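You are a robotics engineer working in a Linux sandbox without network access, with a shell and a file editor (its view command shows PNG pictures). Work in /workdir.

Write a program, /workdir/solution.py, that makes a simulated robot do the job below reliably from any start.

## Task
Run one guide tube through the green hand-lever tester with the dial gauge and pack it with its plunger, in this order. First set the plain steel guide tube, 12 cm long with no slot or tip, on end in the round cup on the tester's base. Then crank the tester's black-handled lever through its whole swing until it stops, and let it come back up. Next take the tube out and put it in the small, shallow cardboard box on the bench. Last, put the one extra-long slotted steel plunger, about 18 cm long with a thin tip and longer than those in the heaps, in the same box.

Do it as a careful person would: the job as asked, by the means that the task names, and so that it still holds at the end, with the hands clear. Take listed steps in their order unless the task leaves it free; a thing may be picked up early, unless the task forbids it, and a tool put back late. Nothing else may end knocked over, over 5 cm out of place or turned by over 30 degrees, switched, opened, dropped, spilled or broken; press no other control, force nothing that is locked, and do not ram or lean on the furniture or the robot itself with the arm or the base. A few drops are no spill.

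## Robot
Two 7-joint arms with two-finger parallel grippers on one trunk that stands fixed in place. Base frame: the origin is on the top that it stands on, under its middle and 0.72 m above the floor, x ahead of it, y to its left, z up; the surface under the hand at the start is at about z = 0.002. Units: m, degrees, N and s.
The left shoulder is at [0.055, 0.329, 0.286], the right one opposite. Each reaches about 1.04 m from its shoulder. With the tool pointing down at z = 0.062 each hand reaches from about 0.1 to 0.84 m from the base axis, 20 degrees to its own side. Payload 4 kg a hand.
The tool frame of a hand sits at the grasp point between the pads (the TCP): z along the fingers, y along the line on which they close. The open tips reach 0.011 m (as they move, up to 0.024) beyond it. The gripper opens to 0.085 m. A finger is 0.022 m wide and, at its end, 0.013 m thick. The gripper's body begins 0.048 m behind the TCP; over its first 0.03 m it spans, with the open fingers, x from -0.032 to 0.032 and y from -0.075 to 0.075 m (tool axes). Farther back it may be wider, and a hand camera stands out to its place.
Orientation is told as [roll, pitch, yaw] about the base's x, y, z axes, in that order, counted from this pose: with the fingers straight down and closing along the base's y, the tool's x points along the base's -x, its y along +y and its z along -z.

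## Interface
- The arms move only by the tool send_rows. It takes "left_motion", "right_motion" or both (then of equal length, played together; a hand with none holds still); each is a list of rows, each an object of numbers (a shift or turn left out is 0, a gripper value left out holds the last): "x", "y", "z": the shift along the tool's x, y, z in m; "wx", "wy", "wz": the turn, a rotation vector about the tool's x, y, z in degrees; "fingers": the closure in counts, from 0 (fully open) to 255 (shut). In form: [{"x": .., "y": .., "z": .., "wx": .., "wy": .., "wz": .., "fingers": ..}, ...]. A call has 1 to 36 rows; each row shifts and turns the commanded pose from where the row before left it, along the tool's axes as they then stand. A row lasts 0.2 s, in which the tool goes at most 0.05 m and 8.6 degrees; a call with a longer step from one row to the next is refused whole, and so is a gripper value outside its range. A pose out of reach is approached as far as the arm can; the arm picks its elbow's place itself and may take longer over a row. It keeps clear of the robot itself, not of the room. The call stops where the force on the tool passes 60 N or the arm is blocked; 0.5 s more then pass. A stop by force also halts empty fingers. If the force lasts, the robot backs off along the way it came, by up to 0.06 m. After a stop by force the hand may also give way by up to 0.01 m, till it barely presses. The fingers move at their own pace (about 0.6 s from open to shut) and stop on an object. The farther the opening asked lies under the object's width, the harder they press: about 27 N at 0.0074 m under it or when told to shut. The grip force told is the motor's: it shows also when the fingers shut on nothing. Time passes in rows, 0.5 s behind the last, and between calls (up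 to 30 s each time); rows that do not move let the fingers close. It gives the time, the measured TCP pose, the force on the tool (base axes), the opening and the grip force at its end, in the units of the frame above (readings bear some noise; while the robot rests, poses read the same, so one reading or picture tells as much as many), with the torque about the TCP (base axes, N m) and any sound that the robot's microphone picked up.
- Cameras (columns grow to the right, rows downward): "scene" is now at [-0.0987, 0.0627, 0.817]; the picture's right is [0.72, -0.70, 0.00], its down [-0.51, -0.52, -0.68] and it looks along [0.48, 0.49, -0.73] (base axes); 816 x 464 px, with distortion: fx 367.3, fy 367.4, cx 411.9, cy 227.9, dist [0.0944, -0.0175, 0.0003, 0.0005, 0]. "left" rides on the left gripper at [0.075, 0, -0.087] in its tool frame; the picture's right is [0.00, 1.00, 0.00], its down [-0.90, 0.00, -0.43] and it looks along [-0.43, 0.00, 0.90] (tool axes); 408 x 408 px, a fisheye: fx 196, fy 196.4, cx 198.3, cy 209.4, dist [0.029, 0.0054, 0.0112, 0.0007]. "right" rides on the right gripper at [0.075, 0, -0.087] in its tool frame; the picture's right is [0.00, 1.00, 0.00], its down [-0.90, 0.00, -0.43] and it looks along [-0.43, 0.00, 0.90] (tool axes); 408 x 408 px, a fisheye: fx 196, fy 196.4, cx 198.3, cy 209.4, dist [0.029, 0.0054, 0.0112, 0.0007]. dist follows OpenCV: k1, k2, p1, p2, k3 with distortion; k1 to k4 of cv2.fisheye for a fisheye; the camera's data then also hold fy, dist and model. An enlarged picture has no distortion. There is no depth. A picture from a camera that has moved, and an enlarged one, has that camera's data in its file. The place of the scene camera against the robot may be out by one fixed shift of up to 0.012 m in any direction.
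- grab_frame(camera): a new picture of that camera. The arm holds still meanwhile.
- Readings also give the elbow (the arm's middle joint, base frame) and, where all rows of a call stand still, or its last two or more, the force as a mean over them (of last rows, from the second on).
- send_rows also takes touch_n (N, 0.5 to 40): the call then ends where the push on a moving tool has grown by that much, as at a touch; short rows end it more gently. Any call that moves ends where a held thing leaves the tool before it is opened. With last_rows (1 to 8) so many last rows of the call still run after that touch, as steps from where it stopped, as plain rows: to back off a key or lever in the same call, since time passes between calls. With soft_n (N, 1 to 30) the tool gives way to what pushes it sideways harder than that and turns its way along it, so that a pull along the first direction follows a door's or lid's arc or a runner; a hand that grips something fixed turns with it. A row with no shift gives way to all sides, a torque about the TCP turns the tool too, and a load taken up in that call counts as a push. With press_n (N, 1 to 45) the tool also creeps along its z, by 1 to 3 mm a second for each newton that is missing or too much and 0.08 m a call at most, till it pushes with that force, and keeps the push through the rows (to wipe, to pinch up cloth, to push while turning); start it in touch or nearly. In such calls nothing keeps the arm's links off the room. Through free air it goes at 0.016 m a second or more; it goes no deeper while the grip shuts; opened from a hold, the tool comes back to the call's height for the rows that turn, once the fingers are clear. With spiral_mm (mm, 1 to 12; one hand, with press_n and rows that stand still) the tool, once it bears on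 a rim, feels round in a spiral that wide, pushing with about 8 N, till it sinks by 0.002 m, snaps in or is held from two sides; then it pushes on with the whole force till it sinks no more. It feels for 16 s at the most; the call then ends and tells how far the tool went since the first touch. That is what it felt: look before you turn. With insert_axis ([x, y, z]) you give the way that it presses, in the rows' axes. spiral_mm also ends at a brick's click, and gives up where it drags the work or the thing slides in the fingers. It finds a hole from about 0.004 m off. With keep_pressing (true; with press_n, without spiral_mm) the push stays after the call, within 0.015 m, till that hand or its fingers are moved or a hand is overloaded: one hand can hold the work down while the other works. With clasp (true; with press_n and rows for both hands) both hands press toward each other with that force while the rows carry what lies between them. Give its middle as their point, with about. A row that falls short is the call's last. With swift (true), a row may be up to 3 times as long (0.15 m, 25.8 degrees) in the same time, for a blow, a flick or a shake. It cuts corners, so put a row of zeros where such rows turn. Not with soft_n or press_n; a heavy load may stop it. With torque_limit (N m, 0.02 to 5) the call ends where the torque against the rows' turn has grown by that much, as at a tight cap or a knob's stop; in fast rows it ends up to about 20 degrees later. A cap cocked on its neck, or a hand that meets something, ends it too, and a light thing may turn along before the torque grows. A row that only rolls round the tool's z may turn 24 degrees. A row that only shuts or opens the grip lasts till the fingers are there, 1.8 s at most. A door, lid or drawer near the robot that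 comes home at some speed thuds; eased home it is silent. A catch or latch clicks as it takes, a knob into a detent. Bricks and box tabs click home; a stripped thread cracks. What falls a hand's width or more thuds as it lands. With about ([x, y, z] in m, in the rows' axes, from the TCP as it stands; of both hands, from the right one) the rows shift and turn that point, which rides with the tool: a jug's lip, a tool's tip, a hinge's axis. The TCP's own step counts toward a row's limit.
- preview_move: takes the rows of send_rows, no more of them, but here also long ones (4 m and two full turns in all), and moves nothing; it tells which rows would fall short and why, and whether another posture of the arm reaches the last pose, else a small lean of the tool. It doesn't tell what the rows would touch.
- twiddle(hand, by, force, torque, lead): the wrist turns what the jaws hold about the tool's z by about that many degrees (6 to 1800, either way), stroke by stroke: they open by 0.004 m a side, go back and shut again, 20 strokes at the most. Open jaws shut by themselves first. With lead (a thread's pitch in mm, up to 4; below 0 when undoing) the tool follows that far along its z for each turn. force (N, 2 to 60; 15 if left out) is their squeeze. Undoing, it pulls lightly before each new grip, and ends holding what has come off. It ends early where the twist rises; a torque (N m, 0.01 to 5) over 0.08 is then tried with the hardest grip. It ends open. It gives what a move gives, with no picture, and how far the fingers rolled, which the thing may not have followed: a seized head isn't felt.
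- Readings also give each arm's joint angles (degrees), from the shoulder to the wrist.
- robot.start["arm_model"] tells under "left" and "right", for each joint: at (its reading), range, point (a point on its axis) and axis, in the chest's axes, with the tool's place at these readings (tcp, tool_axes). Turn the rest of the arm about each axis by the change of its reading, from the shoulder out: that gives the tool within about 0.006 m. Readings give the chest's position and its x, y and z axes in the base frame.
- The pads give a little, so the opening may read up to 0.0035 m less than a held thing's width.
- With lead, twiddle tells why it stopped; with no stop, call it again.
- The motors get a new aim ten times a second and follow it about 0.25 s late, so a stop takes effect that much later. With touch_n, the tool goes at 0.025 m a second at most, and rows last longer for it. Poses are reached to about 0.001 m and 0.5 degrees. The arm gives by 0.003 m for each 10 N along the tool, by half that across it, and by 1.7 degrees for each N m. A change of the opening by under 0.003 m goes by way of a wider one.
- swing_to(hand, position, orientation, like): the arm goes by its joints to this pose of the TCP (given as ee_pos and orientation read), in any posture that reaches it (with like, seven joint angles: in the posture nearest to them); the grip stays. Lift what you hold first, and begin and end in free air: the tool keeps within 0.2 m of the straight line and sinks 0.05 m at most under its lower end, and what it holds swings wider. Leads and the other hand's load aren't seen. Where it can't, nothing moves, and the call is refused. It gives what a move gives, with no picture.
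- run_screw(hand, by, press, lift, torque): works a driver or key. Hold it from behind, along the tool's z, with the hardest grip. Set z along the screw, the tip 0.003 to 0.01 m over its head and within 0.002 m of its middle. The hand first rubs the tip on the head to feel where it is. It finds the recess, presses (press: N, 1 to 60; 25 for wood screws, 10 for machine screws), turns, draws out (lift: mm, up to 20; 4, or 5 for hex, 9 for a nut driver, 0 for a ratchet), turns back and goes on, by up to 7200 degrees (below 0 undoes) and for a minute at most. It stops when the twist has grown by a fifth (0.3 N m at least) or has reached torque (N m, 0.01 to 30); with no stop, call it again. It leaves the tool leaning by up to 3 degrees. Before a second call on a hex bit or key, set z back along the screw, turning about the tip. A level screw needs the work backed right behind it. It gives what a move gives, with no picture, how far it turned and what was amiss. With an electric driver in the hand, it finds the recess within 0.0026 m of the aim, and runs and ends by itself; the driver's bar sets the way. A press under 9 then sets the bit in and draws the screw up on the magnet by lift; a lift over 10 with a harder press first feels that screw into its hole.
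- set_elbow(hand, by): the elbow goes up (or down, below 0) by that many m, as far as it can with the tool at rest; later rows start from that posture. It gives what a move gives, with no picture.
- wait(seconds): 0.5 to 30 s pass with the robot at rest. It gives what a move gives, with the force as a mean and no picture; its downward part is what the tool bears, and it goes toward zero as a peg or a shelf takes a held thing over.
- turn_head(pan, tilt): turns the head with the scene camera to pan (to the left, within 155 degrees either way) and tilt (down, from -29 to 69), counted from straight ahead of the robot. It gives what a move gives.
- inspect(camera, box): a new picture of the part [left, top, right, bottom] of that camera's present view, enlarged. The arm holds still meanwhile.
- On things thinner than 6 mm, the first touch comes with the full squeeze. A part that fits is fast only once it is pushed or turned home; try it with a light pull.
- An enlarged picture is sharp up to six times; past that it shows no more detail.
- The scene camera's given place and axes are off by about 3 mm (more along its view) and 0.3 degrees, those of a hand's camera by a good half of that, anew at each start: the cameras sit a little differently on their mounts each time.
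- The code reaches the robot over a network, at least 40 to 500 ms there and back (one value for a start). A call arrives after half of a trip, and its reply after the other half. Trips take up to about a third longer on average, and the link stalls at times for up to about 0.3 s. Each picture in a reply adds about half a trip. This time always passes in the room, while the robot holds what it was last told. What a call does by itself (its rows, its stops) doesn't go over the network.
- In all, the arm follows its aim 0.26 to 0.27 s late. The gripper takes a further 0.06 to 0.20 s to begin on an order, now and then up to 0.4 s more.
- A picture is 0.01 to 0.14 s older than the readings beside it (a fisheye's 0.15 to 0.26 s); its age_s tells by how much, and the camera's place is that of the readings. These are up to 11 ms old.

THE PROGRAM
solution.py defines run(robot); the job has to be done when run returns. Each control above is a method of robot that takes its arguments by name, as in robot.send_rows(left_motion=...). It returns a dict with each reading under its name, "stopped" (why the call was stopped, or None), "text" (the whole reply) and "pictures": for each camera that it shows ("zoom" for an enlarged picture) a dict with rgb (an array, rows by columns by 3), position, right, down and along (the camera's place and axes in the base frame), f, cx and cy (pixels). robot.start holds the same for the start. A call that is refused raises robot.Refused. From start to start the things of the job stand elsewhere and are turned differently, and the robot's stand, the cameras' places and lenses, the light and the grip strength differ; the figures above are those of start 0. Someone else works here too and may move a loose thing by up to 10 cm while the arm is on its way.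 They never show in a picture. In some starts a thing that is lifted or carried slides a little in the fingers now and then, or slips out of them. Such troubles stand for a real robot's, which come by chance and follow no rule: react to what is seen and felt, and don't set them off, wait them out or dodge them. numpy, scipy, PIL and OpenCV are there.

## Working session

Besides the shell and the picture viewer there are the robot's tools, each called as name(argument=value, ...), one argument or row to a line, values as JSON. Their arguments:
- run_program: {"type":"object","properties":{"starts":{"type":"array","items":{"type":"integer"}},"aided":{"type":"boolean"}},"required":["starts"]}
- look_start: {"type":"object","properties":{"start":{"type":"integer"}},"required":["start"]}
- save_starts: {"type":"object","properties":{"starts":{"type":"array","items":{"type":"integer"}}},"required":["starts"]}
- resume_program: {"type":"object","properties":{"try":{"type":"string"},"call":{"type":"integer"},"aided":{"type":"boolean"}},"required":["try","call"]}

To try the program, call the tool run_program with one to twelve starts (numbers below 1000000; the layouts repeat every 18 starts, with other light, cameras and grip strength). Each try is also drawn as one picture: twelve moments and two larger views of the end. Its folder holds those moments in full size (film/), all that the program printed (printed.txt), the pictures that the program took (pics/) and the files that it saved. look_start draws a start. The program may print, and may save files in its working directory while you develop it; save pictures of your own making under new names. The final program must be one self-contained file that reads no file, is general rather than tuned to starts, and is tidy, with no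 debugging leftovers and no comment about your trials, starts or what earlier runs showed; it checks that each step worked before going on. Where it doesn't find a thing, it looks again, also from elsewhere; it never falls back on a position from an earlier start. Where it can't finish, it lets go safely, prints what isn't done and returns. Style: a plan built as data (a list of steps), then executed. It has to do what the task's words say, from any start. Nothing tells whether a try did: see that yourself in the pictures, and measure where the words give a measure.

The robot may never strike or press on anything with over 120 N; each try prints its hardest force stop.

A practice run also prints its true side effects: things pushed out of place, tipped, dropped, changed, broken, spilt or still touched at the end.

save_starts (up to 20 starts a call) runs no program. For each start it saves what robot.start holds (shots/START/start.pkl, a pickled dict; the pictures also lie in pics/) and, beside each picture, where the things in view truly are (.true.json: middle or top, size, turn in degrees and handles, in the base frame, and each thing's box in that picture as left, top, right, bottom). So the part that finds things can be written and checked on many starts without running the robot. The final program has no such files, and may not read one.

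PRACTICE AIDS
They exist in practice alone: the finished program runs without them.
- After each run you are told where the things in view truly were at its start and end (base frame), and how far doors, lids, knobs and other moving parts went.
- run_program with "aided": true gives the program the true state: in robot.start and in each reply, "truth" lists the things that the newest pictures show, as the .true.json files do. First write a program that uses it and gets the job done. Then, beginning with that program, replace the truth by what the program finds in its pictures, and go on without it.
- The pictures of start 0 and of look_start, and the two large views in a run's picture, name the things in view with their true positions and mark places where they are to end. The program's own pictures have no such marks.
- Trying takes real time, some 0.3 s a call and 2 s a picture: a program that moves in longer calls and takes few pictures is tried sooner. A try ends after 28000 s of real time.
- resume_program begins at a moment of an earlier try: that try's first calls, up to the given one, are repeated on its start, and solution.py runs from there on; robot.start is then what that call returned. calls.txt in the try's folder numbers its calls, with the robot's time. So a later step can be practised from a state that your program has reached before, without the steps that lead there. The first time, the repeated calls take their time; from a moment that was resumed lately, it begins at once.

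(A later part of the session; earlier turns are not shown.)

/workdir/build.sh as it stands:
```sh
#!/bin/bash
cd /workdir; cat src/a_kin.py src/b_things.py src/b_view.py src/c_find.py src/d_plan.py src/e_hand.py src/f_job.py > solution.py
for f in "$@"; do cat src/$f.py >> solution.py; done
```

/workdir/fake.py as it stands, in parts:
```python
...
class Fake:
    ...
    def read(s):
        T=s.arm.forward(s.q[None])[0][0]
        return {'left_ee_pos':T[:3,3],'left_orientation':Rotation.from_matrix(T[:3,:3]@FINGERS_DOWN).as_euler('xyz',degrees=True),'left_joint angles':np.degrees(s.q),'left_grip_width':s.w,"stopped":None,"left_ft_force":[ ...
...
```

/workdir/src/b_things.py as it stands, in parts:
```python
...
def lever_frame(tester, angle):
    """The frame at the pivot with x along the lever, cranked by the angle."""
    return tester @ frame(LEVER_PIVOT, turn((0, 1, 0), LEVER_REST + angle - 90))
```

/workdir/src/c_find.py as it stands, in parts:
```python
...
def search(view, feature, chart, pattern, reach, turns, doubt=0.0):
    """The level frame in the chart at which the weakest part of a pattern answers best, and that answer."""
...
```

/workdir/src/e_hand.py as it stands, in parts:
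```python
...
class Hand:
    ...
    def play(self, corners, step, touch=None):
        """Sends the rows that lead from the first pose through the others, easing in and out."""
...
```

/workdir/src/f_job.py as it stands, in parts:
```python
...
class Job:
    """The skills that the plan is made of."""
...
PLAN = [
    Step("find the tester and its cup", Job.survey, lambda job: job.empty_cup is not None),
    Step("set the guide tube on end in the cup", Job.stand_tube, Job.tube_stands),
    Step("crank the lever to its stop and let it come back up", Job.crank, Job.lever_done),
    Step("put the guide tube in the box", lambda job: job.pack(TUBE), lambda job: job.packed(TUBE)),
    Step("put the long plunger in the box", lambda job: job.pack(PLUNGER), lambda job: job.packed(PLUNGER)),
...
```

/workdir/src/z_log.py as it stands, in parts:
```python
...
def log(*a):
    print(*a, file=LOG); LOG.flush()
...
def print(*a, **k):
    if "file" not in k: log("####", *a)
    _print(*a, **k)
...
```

```bash
cd /workdir && cat src/e_hand.py; sed -n 1,250p src/f_job.py
```

```text
class Setback(Exception):
    """A step didn't go as planned."""


class Hand:
    """The left arm with its gripper and camera."""

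    def __init__(self, robot):
        self.robot, self.reading = robot, robot.start
        self.arm = Arm(robot.start, "left")
        self.first_view = View(robot.start["pictures"]["left"], self.pose, self.width)

    @property
    def pose(self):
        return frame(self.reading["left_ee_pos"], tool_axes(*self.reading["left_orientation"]))

    @property
    def q(self):
        return np.radians(self.reading["left_joint angles"])

    @property
    def width(self):
        return self.reading["left_grip_width"]

    @property
    def force(self):
        return np.array(self.reading["left_ft_force"])

    def holds(self, rod):
        return -0.004 < self.width - diameter(rod) < 0.0025

    def look(self, points=None):
        """A new picture, enlarged around the points if there are any."""
        if points is None:
            picture = self.robot.grab_frame(camera="left")["pictures"]["left"]
        else:
            pixels = self.first_view.project(carry_points(self.first_view.tool @ np.linalg.inv(self.pose), points))
            middle, half = (pixels.min(0) + pixels.max(0)) / 2, max(np.ptp(pixels, axis=0).max() / 2, 34)
            box = np.clip(np.r_[middle - half, middle + half], 0, len(self.first_view.open))
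            picture = self.robot.inspect(camera="left", box=[int(edge) for edge in box])["pictures"]["zoom"]
        return View(picture, self.pose, self.width, self.first_view.wood)

    def grip(self, opening):
        self.reading = self.robot.send_rows(left_motion=[{"fingers": round(255 * (1 - opening / 0.085))}])

    def swing(self, q):
        """Goes straight by the joints, in legs over which the tool stays near a straight line."""
        poses = self.arm.forward(np.linspace(self.q, q, 20))[0]
        path, pose = poses[:, :3, 3], poses[-1]
        astray = np.linalg.norm(path[:, None] - np.linspace(path[0], path[-1], 40), axis=-1).min(1).max()
        if astray > 0.15 or path[:, 2].min() < min(path[0, 2], path[-1, 2]) - 0.035:
            self.swing((self.q + q) / 2)
            self.swing(q)
            return
        angles = Rotation.from_matrix(pose[:3, :3] @ FINGERS_DOWN).as_euler("xyz", degrees=True)
        self.reading = self.robot.swing_to(hand="left", position=pose[:3, 3].tolist(), orientation=angles.tolist(),
                                           like=np.degrees(q).tolist())
        if self.reading["stopped"]:
            raise Setback("a swing was stopped: " + self.reading["stopped"])

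    def glide(self, corners, step=0.02, touch=None):
        """Leads the tool through poses; tells whether a touch ended the move."""
        touched = self.play([self.pose, *corners], step, touch)
        far, angle = gap(self.pose, corners[-1])
        if not touched and (far > 0.012 or angle > 4):
            raise Setback("the hand fell short of its aim")
        return touched

    def play(self, corners, step, touch=None):
        """Sends the rows that lead from the first pose through the others, easing in and out."""
        dense = np.concatenate([corners[:1], subdivide(corners[0], corners[1:], step / 6, 1.0)])
        effort = np.r_[0, np.cumsum([max(far / step, angle / 5) for far, angle in map(gap, dense, dense[1:])])]
        count = int(np.ceil(effort[-1] + 2))
        pace = np.minimum(np.minimum(np.arange(count) + 1, count - np.arange(count)), 3)
        marks = np.searchsorted(effort, np.cumsum(pace) / pace.sum() * effort[-1] - 1e-9)
        poses = dense[np.r_[0, np.minimum(marks, len(dense) - 1)]]
        rows = []
        for change in np.linalg.inv(poses[:-1]) @ poses[1:]:
            values = np.r_[change[:3, 3], Rotation.from_matrix(change[:3, :3]).as_rotvec(degrees=True)]
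            rows.append(dict(zip(("x", "y", "z", "wx", "wy", "wz"), values.tolist())))
        rows += [{"x": 0.0}] * 2
        options = {} if touch is None else {"touch_n": touch}
        for part in np.array_split(np.arange(len(rows)), -(-len(rows) // 36)):
            self.reading = self.robot.send_rows(left_motion=[rows[k] for k in part], **options)
            why = self.reading["stopped"]
            if why and "as much as was asked" in why:
                return True
            if why:
                raise Setback("a move was stopped: " + why)
        return False


CAMERA, SIGHT = np.array([0.075, 0, -0.087]), np.array([-0.3, 0, 0.954])
VIAS = [(0, 0)] + [far * heading(angle)[:2] for far in (0.06, 0.12) for angle in range(0, 360, 60)]
HEIGHTS = (0.05, 0.08, 0.11, 0.14, 0.18)


class Job:
    """The skills that the plan is made of."""

    def __init__(self, robot):
        self.robot, self.hand = robot, Hand(robot)
        self.bench = Bench(self.hand.arm)
        self.middle = self.bench.chart.points.mean((0, 1))
        self.load = self.origin = None
        self.cup_bearing = self.cup_postures = self.empty_cup = None
        self.cranked = False
        self.hindrances = 0

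    def travel(self, goal):
        if goal is None:
            raise Setback("the arm can't get there")
        for refusals in range(6):
            routes = self.bench.routes(self.hand.q, goal, self.hand.width)
            route = next(islice(routes, refusals, None), None)
            if route is None:
                break
            try:
                for q in route:
                    self.hand.swing(q)
                return
            except self.robot.Refused:
                continue
        raise Setback("there is no clear way for the arm")

    def look_down(self, target, far, side=None):
        """A picture of the bench from about that far above the target; side is a bearing from it for the camera."""
        bearings, tilts = np.array(list(product(range(0, 360, 30), (17, 0, 35, 55)))).T
        poses = level_frames([(0, 0, 0, *angles) for angles in zip(bearings, tilts)])
        poses[:, :3, 3] = target * [1, 1, 0] - poses[:, :3, :3] @ (CAMERA + far * SIGHT)
        sight = [(*(CAMERA + share * far * SIGHT), -0.02) for share in np.linspace(0, 0.6, 6)]
        room = self.bench.room(poses, np.vstack([hand_spheres(0.085), sight]))
        cost = strain(room, 0.04, 0.08) + np.abs(tilts - 17) / 30
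        if side is not None:
            cost += np.abs(wrap(bearings + 180 - side)) / 20
        self.travel(self.bench.best_entry(poses[:, None], cost, self.hand.q)[2])
        self.hand.grip(0.085)
        view = self.hand.look()
        self.bench.note_bare(view)
        return view

    def seek(self, name, spot, near=None):
        """Looks for a thing where it was last seen, then from several other places."""
        looks = [] if near is None else [(near, 0.32, 0.2), (near, 0.45, 0.35)]
        looks += [(self.middle + by, 0.45, 0.3) for by in ((0, 0, 0), (0.15, -0.1, 0), (-0.1, -0.15, 0), (0.15, 0.15, 0))]
        for target, far, reach in looks:
            try:
                place = spot(self.look_down(target, far), target, reach)
            except Setback:
                continue
            if place is not None:
                return place
        raise Setback(f"the {name} is nowhere to be seen")

    def spot_rod(self, rod, view, middle, reach, boxed=False):
        """The plunger's body is much like the tube, so it is found first and left aside when the tube is wanted."""
        rods = self.bench.rods
        if rod is PLUNGER:
            return spot_rod(view, rod, middle, reach, self.bench, boxed=boxed)
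        plunger = spot_rod(view, PLUNGER, middle, reach + 0.04, self.bench, boxed=boxed)
        if plunger is not None:
            rods[PLUNGER] = plunger
        return spot_rod(view, rod, middle, reach, self.bench, [(PLUNGER, rods[PLUNGER])] if PLUNGER in rods else [], boxed)

    def find_rod(self, rod):
        near = self.bench.rods[rod][:3, 3] if rod in self.bench.rods else None
        self.bench.rods[rod] = self.seek(rod.name, partial(self.spot_rod, rod), near)

    def find_box(self):
        self.bench.box = self.seek("box", spot_box, None if self.bench.box is None else self.bench.box[:3, 3])

    def survey(self):
        bench, view = self.bench, self.hand.first_view
        bench.note_bare(view)
        bench.tester = spot_tester(view, self.middle)
        if bench.tester is None:
            bench.tester = self.seek("tester", lambda view, target, reach: spot_tester(view, target))
        bench.strip = spot_strip(view, self.middle)
        bench.box = spot_box(view, self.middle, 0.45)
        tube = self.spot_rod(TUBE, view, self.middle, 0.35)
        if tube is not None:
            bench.rods[TUBE] = tube
        self.choose_cup_side()
        self.measure_cup()
        self.empty_cup = self.look_at_cup()

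    def look_at_cup(self):
        """Enlarged pictures of the cup from two sides, as a tube that leans away from the camera looks upright."""
        views = []
        for posture in self.cup_postures:
            self.travel(posture)
            self.hand.grip(0.085)
            views.append(self.hand.look(corners_of(self.bench.tester, (-0.04, -0.04, 0.04), (0.04, 0.04, 0.17))))
        return views

    def spot_cup(self):
        """The tester's frame, as the cup's rim gives it."""
        tester = self.bench.tester
        view = self.hand.look(corners_of(tester, (-0.03, -0.03, CUP_RIM), (0.03, 0.03, CUP_RIM)))
        tester, drops = fit(view, view.light, rim_outline, tester, (0.006, 0.006, 0, 0, 0, 0), (12, 6, 3, 1.5))
        if drops.mean() < 0.15:
            raise Setback("the cup's rim can't be made out")
        return tester

    def measure_cup(self):
        """Looks at the cup with the camera either way up, so that the error in the camera's mounting cancels."""
        self.look_down(self.bench.tester[:3, 3], 0.28, self.cup_bearing)
        upright = self.spot_cup()
        self.travel(self.cup_postures[-1])
        self.bench.tester = (upright + self.spot_cup()) / 2

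    def choose_cup_side(self):
        """Chooses the side from which to work at the cup, and two postures from which to look at it."""
        bench, grip = self.bench, np.linalg.inv(hold_for(TUBE, 20))
        bearings = bearing_of(bench.tester) + np.arange(-105, 106, 10)
        spots = [cup_spot(bench.in_cup(bearing)) for bearing in bearings]
        paths = level_frames([resample([spot[0] + [0, 0, 0.06, 0, 0], *spot], 9) for spot in spots]) @ grip
        rooms = bench.room(paths, hand_spheres(0.06))
        _, choice, posture = bench.best_entry(paths, strain(rooms.min(1), 0.005, 0.03), HOME)
        if choice is None:
            raise Setback("the hand can't get at the cup")
        self.cup_bearing = bearings[choice]
        cost = np.where(np.abs(bearings - self.cup_bearing) > 35, strain(rooms[:, 0], 0.03, 0.06), np.inf)
        self.cup_postures = bench.best_entry(paths[:, :1], cost, posture)[2], posture

    def cup_spots(self, rod):
        return [(cup_spot(self.bench.in_cup(self.cup_bearing + by)), abs(by) / 30) for by in (0, -10, 10)]

    def tube_in_cup(self):
        """Compares the cup with its pictures when empty, and notes how the tube stands or leans in it."""
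        bench = self.bench
        ways = [bench.in_cup(self.cup_bearing)] + [bench.in_cup(bearing, 1) for bearing in range(0, 360, 5)]
        shifts = [(x, y, 0, 0, 0) for x, y in product(np.linspace(-0.012, 0.012, 13), repeat=2)]
        places = level_frames([way + shift for way, shift in product(ways, shifts)])
        seen = [(view, changes(view, empty, ways[0][:3])) for view, empty in zip(self.look_at_cup(), self.empty_cup)]
        place = places[sum(likeness(view, change, TUBE_ABOVE_RIM, places) for view, change in seen).argmax()]
        if max(prominence(view, change, TUBE_ABOVE_RIM, place) for view, change in seen) < 0.25:
            return False
        released = bench.rods.get(TUBE, place)
        far, angle = gap(place, released)
        if far < 0.01 and angle < 20:
            place = shifted(place, (released - place)[:3, 3] * [1, 1, 0])
        bench.rods[TUBE] = place
        return True

    def tube_stands(self):
        return self.tube_in_cup() and abs(place_of(self.bench.rods[TUBE])[4] + 90) < 10

    def locate(self, rod):
        if not (rod is TUBE and self.tube_in_cup()):
            self.find_rod(rod)

    def grips(self, rod):
        """Ways to take a rod from where it is: (hold, spot)."""
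        place = place_of(self.bench.rods[rod])
        if place[4] < -90 - CUP_LEAN / 2:
            return [(hold_for(rod, tilt, deeper=0.008), cup_spot(self.bench.in_cup(place[3] + side + by, lean)))
                    for side, lean, tilts in ((0, 1, (45, 60)), (180, -1, (-10, -20)))
                    for tilt, by in product(tilts, range(-30, 31, 10))]
        if upended(place):
            return [(hold_for(rod, tilt, deeper=0.005), cup_spot([*place[:3], self.cup_bearing + by, -90]))
                    for tilt in (20, 10) for by in (0, -10, 10)]
        if rod is TUBE:
            return [(hold_for(rod, tilt), lying_spot(place + [0, 0, 0, by, 0], 0.07)) for tilt in (20, 10, 30) for by in (0, 180)]
        return [(hold_for(rod, tilt, backward), lying_spot(place, 0.07)) for tilt in (0, 10, 20, 30, 40) for backward in (0, 1)]

    def opening_for(self, rod):
        """Where the hand couldn't get down around a lying rod, it tries again with the fingers closer to it."""
        if upended(place_of(self.bench.rods[rod])):
            return 0.06
        return diameter(rod) + (0.02, 0.01)[self.hindrances % 2]

    def choose_grip(self, rod, spots):
        """The grip from which the rod can be brought to one of the spots, and the posture to begin it in."""
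        bench, paths, costs, grips = self.bench, [], [], []
        for hold, spot in self.grips(rod) if spots else []:
            grip, entry = np.linalg.inv(hold), resample([*spot, *spot[::-1]], 9)
            room = bench.room(level_frames(entry) @ grip, hand_spheres(self.opening_for(rod)), {rod}).min()
            if room < 0.001:
                continue
            cost, _, ways = bench.carries(rod, hold, spot[0], spots, VIAS[:1], HEIGHTS[-1:])
            paths += [level_frames(np.vstack([entry, way])) @ grip for way in ways]
            askew = 1 - abs(level_frames(spot[-1])[:3, 0] @ bench.rods[rod][:3, 0])
            costs += list(cost + 2 * strain(room, 0.001, 0.012) + abs(hold[2, 0]) + 30 * askew)
            grips += [(hold, spot)] * len(ways)
        cost, choice, q = bench.best_entry(np.array(paths), np.array(costs), self.hand.q)
        return (*grips[choice], q) if np.isfinite(cost) else None

    def pick_up(self, rod, spots_for):
        """Takes the rod; tells whether the grip suits the wanted spots, or only serves to lay the rod down elsewhere."""
        hand, bench = self.hand, self.bench
        for _ in range(4):
            planned = bench.rods[rod]
            if not upended(place_of(planned)):
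                self.origin = lying_spot(place_of(planned), 0.07)
            choice = direct = self.choose_grip(rod, spots_for(rod))
            choice = choice or self.choose_grip(rod, bench.free_spots(rod, self.origin[-1]))
            if choice is None:
                self.hindrances += 1
                raise Setback(f"the hand can't get at the {rod.name}")
            hold, spot, q = choice
            self.travel(q)
            if upended(spot[-1]):
                break
            hand.grip(0.06)
            seen = self.spot_rod(rod, hand.look(), planned[:3, 3], 0.13)
            if seen is None:
                self.find_rod(rod)
                continue
            bench.rods[rod] = seen
            place = place_of(seen)
            period = 360 / (3 - len(rod.parts))
            place[3] -= period * round((place[3] - spot[-1, 3]) / period)
            if np.abs((place - spot[-1]) / [0.012, 0.012, 0.012, 6, 6]).max() < 1:
                spot = self.origin = lying_spot(place, 0.07)
                break
        else:
            raise Setback(f"the {rod.name} doesn't stay where it is seen")
        poses = level_frames(spot) @ np.linalg.inv(hold)
        hand.grip(self.opening_for(rod))
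        if hand.glide(poses[:2], 0.005, touch=4) or hand.glide(poses[2:], 0.003, touch=4):
            if gap(hand.pose, poses[2])[0] > 0.005:
                self.hindrances += 1
                raise Setback(f"the hand met something on its way to the {rod.name}")
        hand.grip(0)
        if not hand.holds(rod):
            raise Setback(f"the fingers missed the {rod.name}")
        self.load = rod, hold
        self.carry(spot[1::-1], 0.012)
        return direct is not None

    def carry(self, places, step=0.018, touch=None):
        rod, hold = self.load
        try:
            touched = self.hand.glide(level_frames(places) @ np.linalg.inv(hold), step, touch)
        finally:
            self.bench.rods[rod] = self.hand.pose @ hold
        if not self.hand.holds(rod):
            raise Setback(f"the {rod.name} slipped out of the fingers")
        return touched
```

```bash
cd /workdir && sed -n 250,450p src/f_job.py; cat src/z_log.py; cat lg.sh sm.py
```

```text
        return touched

    def bring_over(self, spots):
        """Carries the load to where the best of the spots begins; gives that spot and whether the way was a short one."""
        rod, hold = self.load
        start = place_of(self.hand.pose @ hold)
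        if not spots:
            raise Setback(f"there is no room for the {rod.name}")
        cost, index, ways = self.bench.carries(rod, hold, start, spots, VIAS, HEIGHTS)
        for batch in np.array_split(np.argsort(cost), 1 + len(cost) // 130):
            paths = level_frames(ways[batch]) @ np.linalg.inv(hold)
            total = cost[batch] + self.bench.follow(np.tile(self.hand.q, (len(batch), 1)), paths, least=2.5)[0]
            if np.isfinite(total.min()):
                best = batch[total.argmin()]
                spot = spots[index[best]][0]
                self.carry(ways[best, 1:24])
                far, angle = gap(*level_frames([start, spot[0]]))
                return spot, far < 0.015 and angle < 8
        raise Setback(f"there is no clear way for the {rod.name}")

    def lower(self, spot):
        """Lowers the load onto the spot until it touches; tells how far above its rest it then is."""
        rod, _ = self.load
        down = np.array([0, 0, 1, 0, 0])
        if not self.carry([spot[1], spot[2] + 0.012 * down], 0.005, touch=3):
            self.carry([spot[2] - 0.008 * down], 0.0012, touch=2.5)
        return self.bench.rods[rod][2, 3] - spot[2, 2]

    def let_go(self, spot):
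        rod, hold = self.load
        self.load = None
        self.hand.grip(diameter(rod) + 0.008)
        if upended(spot[-1]):
            self.hand.grip(0.05)
        self.hand.glide(level_frames(spot[1::-1]) @ np.linalg.inv(hold), 0.012)

    def set_aside(self, or_back=False):
        """Lays the load on free wood near where it lay or, if allowed, back in that very place."""
        spots = self.bench.free_spots(self.load[0], self.origin[-1]) + [(self.origin, 0.5)] * or_back
        spot, _ = self.bring_over(spots)
        self.lower(spot)
        self.let_go(spot)

    def fetch(self, rod, spots_for):
        """Gets the rod into the hand, first shifting it to an easier place if no grip leads to the spots."""
        for _ in range(3):
            if self.pick_up(rod, spots_for):
                return
            self.set_aside()
        raise Setback(f"no grip on the {rod.name} leads to its place")

    def stand_tube(self):
        self.locate(TUBE)
        self.fetch(TUBE, self.cup_spots)
        spot, _ = self.bring_over(self.cup_spots(TUBE))
        for aside, way in ((0, 0), (0.006, 0), (0.006, 180), (0.005, 90), (0.005, 270)):
            shifted_spot = spot + [*(aside * heading(spot[0, 3] + way)), 0, 0]
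            self.carry(shifted_spot[1:2], 0.012)
            if self.lower(shifted_spot) < 0.014:
                self.let_go(shifted_spot)
                return
            self.carry(shifted_spot[1:2], 0.012)
        self.carry(spot[:1], 0.012)
        raise Setback("the tube doesn't go into the cup")

    def handle_is_up(self):
        rest = lever_frame(self.bench.tester, 0)
        view = self.hand.look(corners_of(rest, (0.11, -0.03, -0.03), (0.24, 0.03, 0.03)))
        return prominence(view, -view.light, HANDLE, rest) > 0.2

    def crank(self):
        hand, bench = self.hand, self.bench
        grips = np.array([frame((HANDLE.balance, 0, 0), turn((1, 0, 0), roll) @ turn((0, 1, 0), tilt)) @ frame(0.003 * UP)
                          for roll in range(-120, 121, 15) for tilt in (0, -20)])
        arc = np.array([lever_frame(bench.tester, angle) for angle in np.linspace(0, LEVER_SWING + 4, 13)])
        paths = np.array([[arc[0] @ grip @ frame(-0.09 * UP), *(arc @ grip)] for grip in grips])
        cost = strain(bench.room(paths, hand_spheres(0.05), {HANDLE}).min(1), 0.01, 0.04)
        _, choice, q = bench.best_entry(paths, cost, hand.q, {HANDLE})
        self.travel(q)
        hand.grip(0.07)
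        if not self.handle_is_up():
            raise Setback("the lever's handle isn't where it should be")
        if hand.glide(paths[choice, 1:2], 0.005, touch=5):
            raise Setback("the hand met something on its way to the lever")
        hand.grip(0)
        try:
            if not hand.holds(HANDLE):
                raise Setback("the fingers missed the lever's handle")
            self.swing_lever(np.linalg.inv(arc[0]) @ hand.pose)
        finally:
            hand.grip(0.07)
            hand.glide([hand.pose @ frame(-0.09 * UP)])

    def swing_lever(self, grip):
        """Pulls the gripped lever down until its stop is felt, and leads it back up."""
        hand, tester = self.hand, self.bench.tester

        def lead(start, end, step):
            """Turns the lever and tells how hard it then pushes back."""
            angles = np.linspace(start, end, int(abs(end - start) / 2) + 2)
            hand.play([lever_frame(tester, angle) @ grip for angle in angles], step)
            return hand.force @ lever_frame(tester, end)[:3, 2]

        angle = LEVER_SWING - 3
        free = push = lead(0, angle, 0.012)
        while angle < LEVER_SWING + 8 and (angle < LEVER_SWING or push < free + 10):
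            push = lead(angle, angle + 1.5, 0.001)
            angle += 1.5
        self.cranked = push >= free + 10 and hand.holds(HANDLE)
        lead(angle, 5, 0.012)
        lead(5, 0.5, 0.003)

    def lever_done(self):
        return self.cranked and self.handle_is_up()

    def diagonals_for(self, rod):
        """The tube is laid along a diagonal of the box that the plunger can be brought to."""
        easy = [side for side in (1, -1) if rod is TUBE and PLUNGER in self.bench.rods
                and self.choose_grip(PLUNGER, self.bench.box_spots(PLUNGER, [side]))]
        return easy or (1, -1)

    def pack(self, rod):
        self.find_box()
        self.locate(rod)
        spots_for = partial(self.bench.box_spots, diagonals=self.diagonals_for(rod))
        self.fetch(rod, spots_for)
        for _ in range(6):
            spot, settled = self.bring_over(spots_for(rod))
            if settled:
                if self.lower(spot) < 0.02:
                    self.let_go(spot)
                    return
                self.carry(spot[:1], 0.012)
            box = spot_box(self.hand.look(), self.bench.box[:3, 3], 0.2, [self.bench.box])
            if box is None:
                raise Setback("the box isn't where it was")
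            self.bench.box = box
        raise Setback(f"the {rod.name} doesn't go into the box")

    def packed(self, rod):
        self.find_box()
        place = self.spot_rod(rod, self.hand.look(), self.bench.box[:3, 3], 0.07, boxed=True)
        if place is None:
            return False
        self.bench.rods[rod] = place
        return beyond(self.bench.box, BOX, rod_ends(rod, place)).max() < 0.002

    def recover(self):
        """Leaves the hand empty and clear of things."""
        hand = self.hand
        if self.load and hand.holds(self.load[0]):
            try:
                self.set_aside(or_back=True)
            except Setback:
                if hand.holds(self.load[0]):
                    hand.glide([shifted(hand.pose, -0.25 * UP)], 0.004, touch=3)
        self.load = None
        hand.grip(max(hand.width + 0.01, 0.03) if hand.width < 0.07 else 0.085)
        if self.bench.room(hand.pose, hand_spheres(hand.width), floor=0.03) < 0.03:
            hand.glide([hand.pose @ frame(-0.07 * UP)], 0.005, touch=8)


Step = namedtuple("Step", "words act check")
PLAN = [
    Step("find the tester and its cup", Job.survey, lambda job: job.empty_cup is not None),
    Step("set the guide tube on end in the cup", Job.stand_tube, Job.tube_stands),
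    Step("crank the lever to its stop and let it come back up", Job.crank, Job.lever_done),
    Step("put the guide tube in the box", lambda job: job.pack(TUBE), lambda job: job.packed(TUBE)),
    Step("put the long plunger in the box", lambda job: job.pack(PLUNGER), lambda job: job.packed(PLUNGER)),
    Step("see that the guide tube is still in the box", lambda job: job.packed(TUBE) or job.pack(TUBE),
         lambda job: job.packed(TUBE)),
]
ATTEMPTS = 5


def guarded(job, step, action):
    """The action's result and whether it ran to its end."""
    try:
        return action(job), True
    except (Setback, job.robot.Refused) as trouble:
        print(f"{step.words}: {trouble}")
        return None, False


def attempt(job, step):
    if not guarded(job, step, step.act)[1]:
        guarded(job, step, Job.recover)
    return guarded(job, step, step.check)[0]


def run(robot):
    job = Job(robot)
    for number, step in enumerate(PLAN):
        if not any(attempt(job, step) for _ in range(ATTEMPTS)):
            print("Not done: " + "; ".join(left.words for left in PLAN[number:]))
            return
        print("Done: " + step.words)


# ---------------------------------------------------------------- development logging
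import sys, time
from PIL import Image
LOG = open("log.txt", "w")
def log(*a):
    print(*a, file=LOG); LOG.flush()
np.set_printoptions(precision=4, suppress=True, linewidth=220)
TRUE, PICS = {}, []
class Spy:
    def __init__(self, robot):
        self.robot, self.start, self.Refused, self.n = robot, robot.start, robot.Refused, 0
        self.note("start", robot.start, {})
    def note(self, name, r, kw):
        std = ("stopped", "text", "truth", "pictures", "chest position", "chest axes", "head pan, tilt", "time_s", "arm_model")
        extra = {k: v for k, v in r.items() if k not in std and not k.startswith(("left_", "right_")) and "allow a turn" not in k and "stopped" not in k}
        if "left_ee_pos" in r:
            self.pose = frame(r["left_ee_pos"], tool_axes(*r["left_orientation"]))
            if name not in ("grab_frame", "inspect"):
                log("%3d %-9s t%.1f" % (self.n, name, r["time_s"]), r["left_ee_pos"], r["left_orientation"], "w", r["left_grip_width"], "F", r["left_ft_force"],
                    "q", np.round(r["left_joint angles"]).astype(int), (r["stopped"] or "")[:70], extra or "")
        if name in ("grab_frame", "inspect"):
            log("%3d %s" % (self.n, name), "pic", len(PICS)); PICS.append(dict(next(iter(r["pictures"].values()))))
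        for t in r.get("truth", []):
            if t["name"] in ("guide tube", "long plunger", "pack box", "tester's cup"):
                c = t.get("centre", t.get("top")); key = (c, t["yaw"], t.get("tilt"))
                if TRUE.get(t["name"]) != key:
                    log("        TRUE", t["name"], key, "in tool", carry_points(np.linalg.inv(self.pose), c))
                TRUE[t["name"]] = key
            if t["name"] == "tester lever" and abs(t["now"]) > 0.3:
                log("        TRUE lever", t["now"], [u["now"] for u in r["truth"] if u["name"] == "tester ram"])
    def __getattr__(self, name):
        def call(**kw):
            self.n += 1
            try:
                r = getattr(self.robot, name)(**kw)
            except self.Refused as e:
                log("REFUSED", name, e); raise
            self.note(name, r, kw)
            return r
        return call
def show(x):
    if isinstance(x, np.ndarray) and x.shape == (4, 4):
        return "[%.4f %.4f %.4f b%.1f p%.1f]" % (*x[:3, 3], bearing_of(x), np.degrees(np.arcsin(np.clip(x[2, 0], -1, 1))))
    if isinstance(x, (tuple, list)):
        return "(" + " ".join(show(v) for v in x) + ")"
    if isinstance(x, np.ndarray):
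        return str(x.round(3).tolist()) if x.size < 20 else "~"
    return "%.3f" % x if isinstance(x, float) else str(x)
def traced(owner, name):
    f = owner[name] if isinstance(owner, dict) else getattr(owner, name)
    def g(*a, **k):
        t = time.process_time(); r = f(*a, **k)
        log("      >", name, *[x.name for x in a if isinstance(x, Rod)], show(r), "%.1fs" % (time.process_time() - t))
        return r
    owner.__setitem__(name, g) if isinstance(owner, dict) else setattr(owner, name, g)
for name in ("search", "fit", "prominence"):
    traced(globals(), name)
for name in ("choose_grip", "bring_over", "lower", "handle_is_up", "packed", "spot_rod"):
    traced(Job, name)
_run, _print = run, print
def print(*a, **k):
    if "file" not in k: log("####", *a)
    _print(*a, **k)
def run(robot):
    _run(Spy(robot))
#!/bin/bash
# lg.sh run from to
awk -v a=$2 -v b=$3 '/^ *[0-9]+ [a-z]/{n=$1} n>=a&&n<=b' runs/$1/log.txt | sed 's/send_rows/rows/; s/  */ /g; s/ F \[[^]]*\]//; s/stopped in row/STOP/' | cut -c1-${4:-170}
import sys,glob,re,numpy as np
for f in sorted(glob.glob('runs/%s_start*/log.txt'%sys.argv[1]),key=lambda f:int(f.split('start')[1].split('/')[0])):
    L=open(f).read().split('\n'); T='\n'.join(L); out=f.split('/')[1][4:]
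    m=re.search(r"TRUE tester's cup \(\[([\d.]+), ([\d.]+)",T); e=re.search(r"inspect.*\n.*fit \(\[([\d.]+) ([\d.]+) .*?\] (\[.*\])\)",T)
    if m and e: out+=' cup %+.0f %+.0f (%.2f)'%((float(e[1])-float(m[1]))*1e3,(float(e[2])-float(m[2]))*1e3,np.mean(eval(e[3])))
    out+=' prom '+' '.join('%.2f'%float(x) for x in re.findall(r'prominence [a-z ]+ ([-\d.]+)',T))
    out+=' lower '+' '.join('%.0f'%(1e3*float(x)) for x in re.findall(r'> lower ([-\d.]+)',T)[:8])
    out+=' lever '+' '.join(x for x in re.findall(r'TRUE lever ([\d.]+)',T) if float(x)>78)
    out+=' thud %d'%T.count('thud')
    print(out)
```

```bash
cd /workdir && cat src/z_tilt.py; python3 - <<'E'
import re,glob
for f in sorted(glob.glob('runs/018_start*/log.txt')):
    T=open(f).read()
    m=re.search(r"TRUE tester's cup \(\[([\d.]+), ([\d.]+)",T)
    es=re.findall(r"inspect.*\n.*fit \(\[([\d.]+) ([\d.]+) ",T)[:2]
    c=[float(m[1]),float(m[2])]
    e=[((float(a)-c[0])*1e3,(float(b)-c[1])*1e3) for a,b in es]
    print(f, [(round(a,1),round(b,1)) for a,b in e], 'avg',round((e[0][0]+e[1][0])/2,1),round((e[0][1]+e[1][1])/2,1))
    # tube state before the lever
    i=T.find('TRUE lever')
    print('  ',re.findall(r"TRUE guide tube (\(.*?\)) in",T[:i])[-1], re.findall(r'####.*',T))
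E
```

```text
# ---------------------------------------------------------------- fault injection (development only)
LAYOUT = {(0.559, 0.35): 0, (0.654, 0.417): 1, (0.572, 0.452): 2, (0.611, 0.28): 3, (0.667, 0.327): 4, (0.654, 0.314): 5, (0.596, 0.339): 6, (0.652, 0.318): 7, (0.57, 0.429): 8, (0.683, 0.238): 9, (0.644, 0.303): 10, (0.629, 0.365): 11, (0.614, 0.38): 12, (0.625, 0.356): 13, (0.615, 0.446): 14, (0.663, 0.316): 15, (0.618, 0.265): 16, (0.634, 0.342): 17}

FAULTS = {k: [("tilt", 9 if k % 2 == 0 else -9)] for k in range(18)}
_init, _carry, _find_rod, _fetch, _bring = Job.__init__, Job.carry, Job.find_rod, Job.fetch, Job.bring_over
def init(self, robot):
    _init(self, robot)
    top = [t for t in robot.start["truth"] if t["name"] == "pack box"][0]["top"]
    self.faults = list(FAULTS[LAYOUT[tuple(top[:2])]]); self.count = 0; self.fooled = set()
    log("FAULTS", self.faults)
def carry(self, places, *a, **k):
    if len(places) > 20 and np.linalg.norm(places[0][:3] - places[-1][:3]) > 0.1:
        self.count += 1
        for f in self.faults:
            if f[0] == "slip" and f[1] == self.count:
                _carry(self, places[:max(1, int(f[2] * len(places) + .5))], *a, **k)
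                log("#### INJECTED slip"); self.hand.grip(0.03); self.hand.grip(0)
                raise Setback("a move was stopped: the held thing left the tool")
    return _carry(self, places, *a, **k)
def find_rod(self, rod):
    _find_rod(self, rod)
    if ("belief",) in self.faults and rod not in self.fooled:
        self.fooled.add(rod); log("#### INJECTED move")
        self.bench.rods[rod] = shifted(self.bench.rods[rod], np.array([0.08, 0.05, 0]) if rod is PLUNGER else np.array([0.03, 0.09, 0])) @ frame((0, 0, 0), turn(UP, 25))
def fetch(self, rod, spots_for):
    _fetch(self, rod, spots_for)
    if ("belief",) in self.faults and spots_for != self.cup_spots and (rod, 1) not in self.fooled:
        self.fooled.add((rod, 1)); log("#### INJECTED box move")
        by = frame(self.bench.box[:3, 3] + ([-0.07, 0.06, 0] if rod is TUBE else [0.02, 0.09, 0]), turn(UP, 20)) @ frame(-self.bench.box[:3, 3])
        self.bench.box = by @ self.bench.box
        if rod is PLUNGER: self.bench.rods[TUBE] = by @ self.bench.rods[TUBE]
    for f in self.faults:
        if f[0] == "tilt" and "tilt" not in self.fooled:
            self.fooled.add("tilt"); log("#### INJECTED tilt")
            self.load = rod, self.load[1] @ frame((0, 0, 0), turn((0, 1, 0), f[1]))
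Job.__init__, Job.carry, Job.find_rod, Job.fetch = init, carry, find_rod, fetch
runs/018_start26/log.txt [(1.6, 0.0), (-1.8, 0.8)] avg -0.1 0.4
   ([0.311, 0.586, 0.098], -72.0, 180) ['#### Done: find the tester and its cup', '#### INJECTED tilt', '#### Done: set the guide tube on end in the cup', '#### Done: crank the lever to its stop and let it come back up', '#### Done: put the guide tube in the box', '#### Done: put the long plunger in the box', '#### Done: see that the guide tube is still in the box']
runs/018_start27/log.txt [(-0.1, -1.1), (0.0, 1.6)] avg -0.0 0.2
   ([0.359, 0.536, 0.098], -112.0, 0) ['#### Done: find the tester and its cup', '#### INJECTED tilt', '#### Done: set the guide tube on end in the cup', '#### Done: crank the lever to its stop and let it come back up', '#### Done: put the guide tube in the box', '#### Done: put the long plunger in the box', '#### Done: see that the guide tube is still in the box']
runs/018_start39/log.txt [(4.6, -1.9), (-5.1, 3.3)] avg -0.3 0.7
   ([0.309, 0.587, 0.098], -17.0, 180) ['#### Done: find the tester and its cup', '#### INJECTED tilt', '#### Done: set the guide tube on end in the cup', '#### Done: crank the lever to its stop and let it come back up', '#### Done: put the guide tube in the box', '#### Done: put the long plunger in the box', '#### Done: see that the guide tube is still in the box']
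runs/018_start41/log.txt [(3.5, -0.7), (-4.1, 1.1)] avg -0.3 0.2
   ([0.364, 0.581, 0.098], -46.0, 180) ['#### Done: find the tester and its cup', '#### INJECTED tilt', '#### Done: set the guide tube on end in the cup', '#### Done: crank the lever to its stop and let it come back up', '#### Done: put the guide tube in the box', '#### Done: put the long plunger in the box', '#### Done: see that the guide tube is still in the box']
runs/018_start47/log.txt [(0.7, -1.0), (0.7, 0.5)] avg 0.7 -0.2
   ([0.311, 0.584, 0.098], -56.0, 180) ['#### Done: find the tester and its cup', '#### INJECTED tilt', "#### set the guide tube on end in the cup: the tube doesn't go into the cup", '#### Done: set the guide tube on end in the cup', '#### Done: crank the lever to its stop and let it come back up', '#### Done: put the guide tube in the box', '#### Done: put the long plunger in the box', '#### Done: see that the guide tube is still in the box']
```

```bash
cd /workdir && grep -n -i -B3 -A4 thud runs/018_start26/log.txt | cut -c1-260 | head -60; grep -c -i thud runs/016_start*/log.txt runs/018*/log.txt; awk 'length>120{print FILENAME": "FNR": "length}' src/[a-f]_*.py; python3 -m pyflakes --version
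```

```text
145-      > handle_is_up True 0.0s
146- 79 send_rows t209.8 [0.2468, 0.6299, 0.5071] [14.7, 67.9, -61.4] w 0.0699 F [0.6, 0.6, 0.2] q [-112  -39  -56  111   26   47  -70]  
147- 80 send_rows t211.4 [0.2466, 0.6298, 0.5069] [14.9, 67.9, -61.2] w 0.0234 F [-1.3, -0.1, 1.7] q [-112  -39  -56  111   26   47  -70]  
148: 81 send_rows t217.3 [0.4342, 0.6299, 0.3869] [-97.3, 22.3, -158.8] w 0.0234 F [1.8, 3.2, 4.6] q [-147  -69 -104   93   36   62  -42]  {'heard': 'thud'}
149-        TRUE lever 77.0 []
150- 82 send_rows t220.0 [0.4355, 0.6299, 0.3831] [-97.8, 21.1, -159.1] w 0.0234 F [0.7, -0.3, 3.3] q [-147  -70 -104   94   37   62  -42]  
151-        TRUE lever 78.4 []
152- 83 send_rows t222.8 [0.4365, 0.6299, 0.379] [-98.3, 19.8, -159.3] w 0.0234 F [0.3, 1.0, 3.1] q [-147  -70 -105   94   38   62  -42]  
runs/016_start200/log.txt:1
runs/016_start201/log.txt:1
runs/016_start202/log.txt:1
runs/016_start203/log.txt:1
runs/016_start204/log.txt:1
runs/016_start205/log.txt:1
runs/016_start206/log.txt:1
runs/016_start207/log.txt:1
runs/016_start208/log.txt:1
runs/016_start209/log.txt:1
runs/016_start210/log.txt:1
runs/016_start211/log.txt:1
runs/018_start26/log.txt:1
runs/018_start27/log.txt:1
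runs/018_start39/log.txt:1
runs/018_start41/log.txt:1
runs/018_start47/log.txt:1
src/c_find.py: 158: 124
src/c_find.py: 164: 132
src/c_find.py: 172: 122
src/c_find.py: 187: 134
src/c_find.py: 189: 124
src/c_find.py: 204: 122
src/c_find.py: 221: 121
src/c_find.py: 224: 121
src/d_plan.py: 28: 126
src/d_plan.py: 39: 121
src/d_plan.py: 101: 125
src/d_plan.py: 102: 128
src/d_plan.py: 127: 121
src/d_plan.py: 154: 122
src/f_job.py: 55: 122
src/f_job.py: 73: 123
src/f_job.py: 174: 130
src/f_job.py: 175: 128
src/f_job.py: 200: 121
src/f_job.py: 253: 122
src/f_job.py: 322: 122
python3.13: No module named pyflakes
```

```bash
cd /workdir && cat > src/z_thud.py <<'E'
def swing_lever(self, grip):
    hand, tester = self.hand, self.bench.tester
    def lead(start, end, step):
        angles = np.linspace(start, end, int(abs(end - start) / 2) + 2)
        hand.play([lever_frame(tester, angle) @ grip for angle in angles], step)
        log("#### led to", end)
    marks = [0, 2, 5, 10, 20, 30, 40, 50, 60, 65, 70, 74, 77]
    for a, b in zip(marks, marks[1:]):
        lead(a, b, 0.012)
    lead(77, 5, 0.012); lead(5, 0.5, 0.003)
    self.cranked = True
Job.swing_lever = swing_lever
del PLAN[3:]
E
./build.sh z_log z_thud
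```

```text
(no output)
```

run_program(
  starts=[26],
  aided=true,
)

```text
start 26: the program ran to its end; ended at 184 s after 69 calls; force stops 0; side effects: none; picture: runs/019_start26/film.png
truly, at the start (base frame, m): guide tube middle [0.291, 0.26, 0.007], turned 90.0 degrees; tester's cup top [0.31, 0.585, 0.039], turned 90.0 degrees; tester lever middle [0.253, 0.627, 0.445], turned to -0.0 degrees (shut 0.0, open 80.0); pack box top [0.57, 0.429, 0.004], turned 11.0 degrees; long plunger middle [0.18, 0.293, 0.01], turned -90.0 degrees; tester ram middle [0.31, 0.585, 0.334], slid to -0.0 (shut 0.0, open 0.06); slotted plunger middle [0.341, -0.283, 0.029], turned -85.0 degrees; small striker middle [0.404, -0.325, 0.025], turned -49.0 degrees; slotted plunger middle [0.343, -0.376, 0.019], turned 73.0 degrees; small striker middle [0.469, -0.422, 0.042], turned -109.0 degrees; slotted plunger middle [0.289, -0.245, 0.023], turned 93.0 degrees; slotted plunger middle [0.338, -0.272, 0.014], turned -3.0 degrees; small striker middle [0.406, -0.341, 0.008], turned -119.0 degrees; thin tube middle [0.351, -0.331, 0.008], turned 72.0 degrees; slotted plunger middle [0.331, -0.423, 0.011], turned -55.0 degrees; slotted plunger middle [0.333, -0.291, 0.011], turned -98.0 degrees
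truly, at the end (base frame, m): guide tube middle [0.309, 0.585, 0.098], turned -54.0 degrees; tester's cup top [0.31, 0.585, 0.039], turned 90.0 degrees; tester lever middle [0.253, 0.627, 0.445], turned to -0.0 degrees (shut 0.0, open 80.0); pack box top [0.57, 0.429, 0.004], turned 11.0 degrees; long plunger middle [0.18, 0.293, 0.01], turned -90.0 degrees; tester ram middle [0.31, 0.585, 0.334], slid to 0.0 (shut 0.0, open 0.06); slotted plunger middle [0.341, -0.283, 0.029], turned -85.0 degrees; small striker middle [0.404, -0.325, 0.025], turned -49.0 degrees; slotted plunger middle [0.343, -0.376, 0.019], turned 73.0 degrees; small striker middle [0.469, -0.422, 0.042], turned -109.0 degrees; slotted plunger middle [0.289, -0.245, 0.023], turned 93.0 degrees; slotted plunger middle [0.338, -0.272, 0.014], turned -3.0 degrees; small striker middle [0.406, -0.341, 0.008], turned -119.0 degrees; thin tube middle [0.351, -0.331, 0.008], turned 72.0 degrees; slotted plunger middle [0.331, -0.423, 0.011], turned -55.0 degrees; slotted plunger middle [0.333, -0.291, 0.011], turned -98.0 degrees
truly, parts that move: tester lever turns from 0 (shut) to 80 (open) degrees: -0 at the start, -0 to 76.5 on the way, -0 at the end; tester ram slides from 0 (shut) to 60 (open) mm: -0 at the start, -0 to -0 on the way, 0 at the end; tester platen slides from 0 (shut) to 6 (open) mm: -0 at the start, -0 to 0.2 on the way, 0.1 at the end; punch plunger slides from 0 (shut) to 18 (open) mm: -0 at the start, -0 to -0 on the way, -0 at the end
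Done: find the tester and its cup
Done: set the guide tube on end in the cup
Done: crank the lever to its stop and let it come back up
```

```bash
cd /workdir && grep -n -E "thud|led to|TRUE lever" runs/019_start26/log.txt | sed 's/ q \[[^]]*\]//' | cut -c1-200; ls runs/016_start200; grep -h "tester ram slides" -r runs/016_start20*/ 2>/dev/null | head
```

```text
100:        TRUE lever 2.1 []
101:#### led to 2
103:        TRUE lever 5.2 []
104:#### led to 5
106:        TRUE lever 10.0 []
107:#### led to 10
109:        TRUE lever 19.9 []
110:#### led to 20
112:        TRUE lever 29.8 []
113:#### led to 30
115:        TRUE lever 40.1 []
116:#### led to 40
118:        TRUE lever 49.9 []
119:#### led to 50
121:        TRUE lever 59.9 []
122:#### led to 60
124:        TRUE lever 64.7 []
125:#### led to 65
127:        TRUE lever 69.6 []
128:#### led to 70
130:        TRUE lever 73.6 []
131:#### led to 74
132: 64 send_rows t170.7 [0.4337, 0.6296, 0.3887] [-97.3, 23.0, -158.6] w 0.0235 F [-2.7, -0.6, 0.7]  {'heard': 'thud'}
133:        TRUE lever 76.5 []
134:#### led to 77
136:        TRUE lever 4.6 []
137:#### led to 5
139:        TRUE lever 0.5 []
140:#### led to 0.5
calls.txt
film
film.png
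log.txt
pics
printed.txt
solution.py
```

```bash
cd /workdir && python3 - <<'E'
s=open('src/z_thud.py').read()
s=s.replace('''    marks = [0, 2, 5, 10, 20, 30, 40, 50, 60, 65, 70, 74, 77]
    for a, b in zip(marks, marks[1:]):
        lead(a, b, 0.012)
    lead(77, 5, 0.012); lead(5, 0.5, 0.003)''','''    lead(0, 72, 0.012)
    marks = [72, 73.5, 75, 76.5, 78, 79.5, 81]
    for a, b in zip(marks, marks[1:]):
        lead(a, b, 0.0005)
    lead(81, 5, 0.012); lead(5, 0.5, 0.003)''')
open('src/z_thud.py','w').write(s)
E
./build.sh z_log z_thud
```

```text
(no output)
```

run_program(
  starts=[26],
  aided=true,
)

```text
start 26: the program ran to its end; ended at 186 s after 64 calls; force stops 0; side effects: none; picture: runs/020_start26/film.png
truly, at the start (base frame, m): guide tube middle [0.291, 0.26, 0.007], turned 90.0 degrees; tester's cup top [0.31, 0.585, 0.039], turned 90.0 degrees; tester lever middle [0.253, 0.627, 0.445], turned to -0.0 degrees (shut 0.0, open 80.0); pack box top [0.57, 0.429, 0.004], turned 11.0 degrees; long plunger middle [0.18, 0.293, 0.01], turned -90.0 degrees; tester ram middle [0.31, 0.585, 0.334], slid to -0.0 (shut 0.0, open 0.06); slotted plunger middle [0.341, -0.283, 0.029], turned -85.0 degrees; small striker middle [0.404, -0.325, 0.025], turned -49.0 degrees; slotted plunger middle [0.343, -0.376, 0.019], turned 73.0 degrees; small striker middle [0.469, -0.422, 0.042], turned -109.0 degrees; slotted plunger middle [0.289, -0.245, 0.023], turned 93.0 degrees; slotted plunger middle [0.338, -0.272, 0.014], turned -3.0 degrees; small striker middle [0.406, -0.341, 0.008], turned -119.0 degrees; thin tube middle [0.351, -0.331, 0.008], turned 72.0 degrees; slotted plunger middle [0.331, -0.423, 0.011], turned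 -55.0 degrees; slotted plunger middle [0.333, -0.291, 0.011], turned -98.0 degrees
truly, at the end (base frame, m): guide tube middle [0.31, 0.585, 0.098], turned -53.0 degrees; tester's cup top [0.31, 0.585, 0.039], turned 90.0 degrees; tester lever middle [0.253, 0.627, 0.445], turned to -0.0 degrees (shut 0.0, open 80.0); pack box top [0.57, 0.429, 0.004], turned 11.0 degrees; long plunger middle [0.18, 0.293, 0.01], turned -90.0 degrees; tester ram middle [0.31, 0.585, 0.334], slid to 0.0 (shut 0.0, open 0.06); slotted plunger middle [0.341, -0.283, 0.029], turned -85.0 degrees; small striker middle [0.404, -0.325, 0.025], turned -49.0 degrees; slotted plunger middle [0.343, -0.376, 0.019], turned 73.0 degrees; small striker middle [0.469, -0.422, 0.042], turned -109.0 degrees; slotted plunger middle [0.289, -0.245, 0.023], turned 93.0 degrees; slotted plunger middle [0.338, -0.272, 0.014], turned -3.0 degrees; small striker middle [0.406, -0.341, 0.008], turned -119.0 degrees; thin tube middle [0.351, -0.331, 0.008], turned 72.0 degrees; slotted plunger middle [0.331, -0.423, 0.011], turned -55.0 degrees; slotted plunger middle [0.333, -0.291, 0.011], turned -98.0 degrees
truly, parts that move: tester lever turns from 0 (shut) to 80 (open) degrees: -0 at the start, -0 to 80 on the way, -0 at the end; tester ram slides from 0 (shut) to 60 (open) mm: -0 at the start, -0 to -0 on the way, 0 at the end; tester platen slides from 0 (shut) to 6 (open) mm: -0 at the start, -0 to 0.2 on the way, 0.1 at the end; punch plunger slides from 0 (shut) to 18 (open) mm: -0 at the start, -0 to -0 on the way, -0 at the end
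Done: find the tester and its cup
Done: set the guide tube on end in the cup
Done: crank the lever to its stop and let it come back up
```

```bash
cd /workdir && grep -n -E "thud|led to|TRUE lever" runs/020_start26/log.txt | sed 's/ q \[[^]]*\]//' | cut -c1-200
```

```text
99:        TRUE lever 72.0 []
100:#### led to 72
102:        TRUE lever 73.6 []
103:#### led to 73.5
105:        TRUE lever 74.9 []
106:#### led to 75
107: 56 send_rows t161.7 [0.4331, 0.6311, 0.3893] [-97.3, 23.2, -158.7] w 0.0234 F [-1.0, -2.3, 3.3]  {'heard': 'thud'}
108:        TRUE lever 76.4 []
109:#### led to 76.5
111:        TRUE lever 78.0 []
112:#### led to 78
114:        TRUE lever 79.6 []
115:#### led to 79.5
117:        TRUE lever 80.0 []
118:#### led to 81
120:        TRUE lever 5.7 []
121:#### led to 5
123:        TRUE lever 1.1 []
124:#### led to 0.5
```

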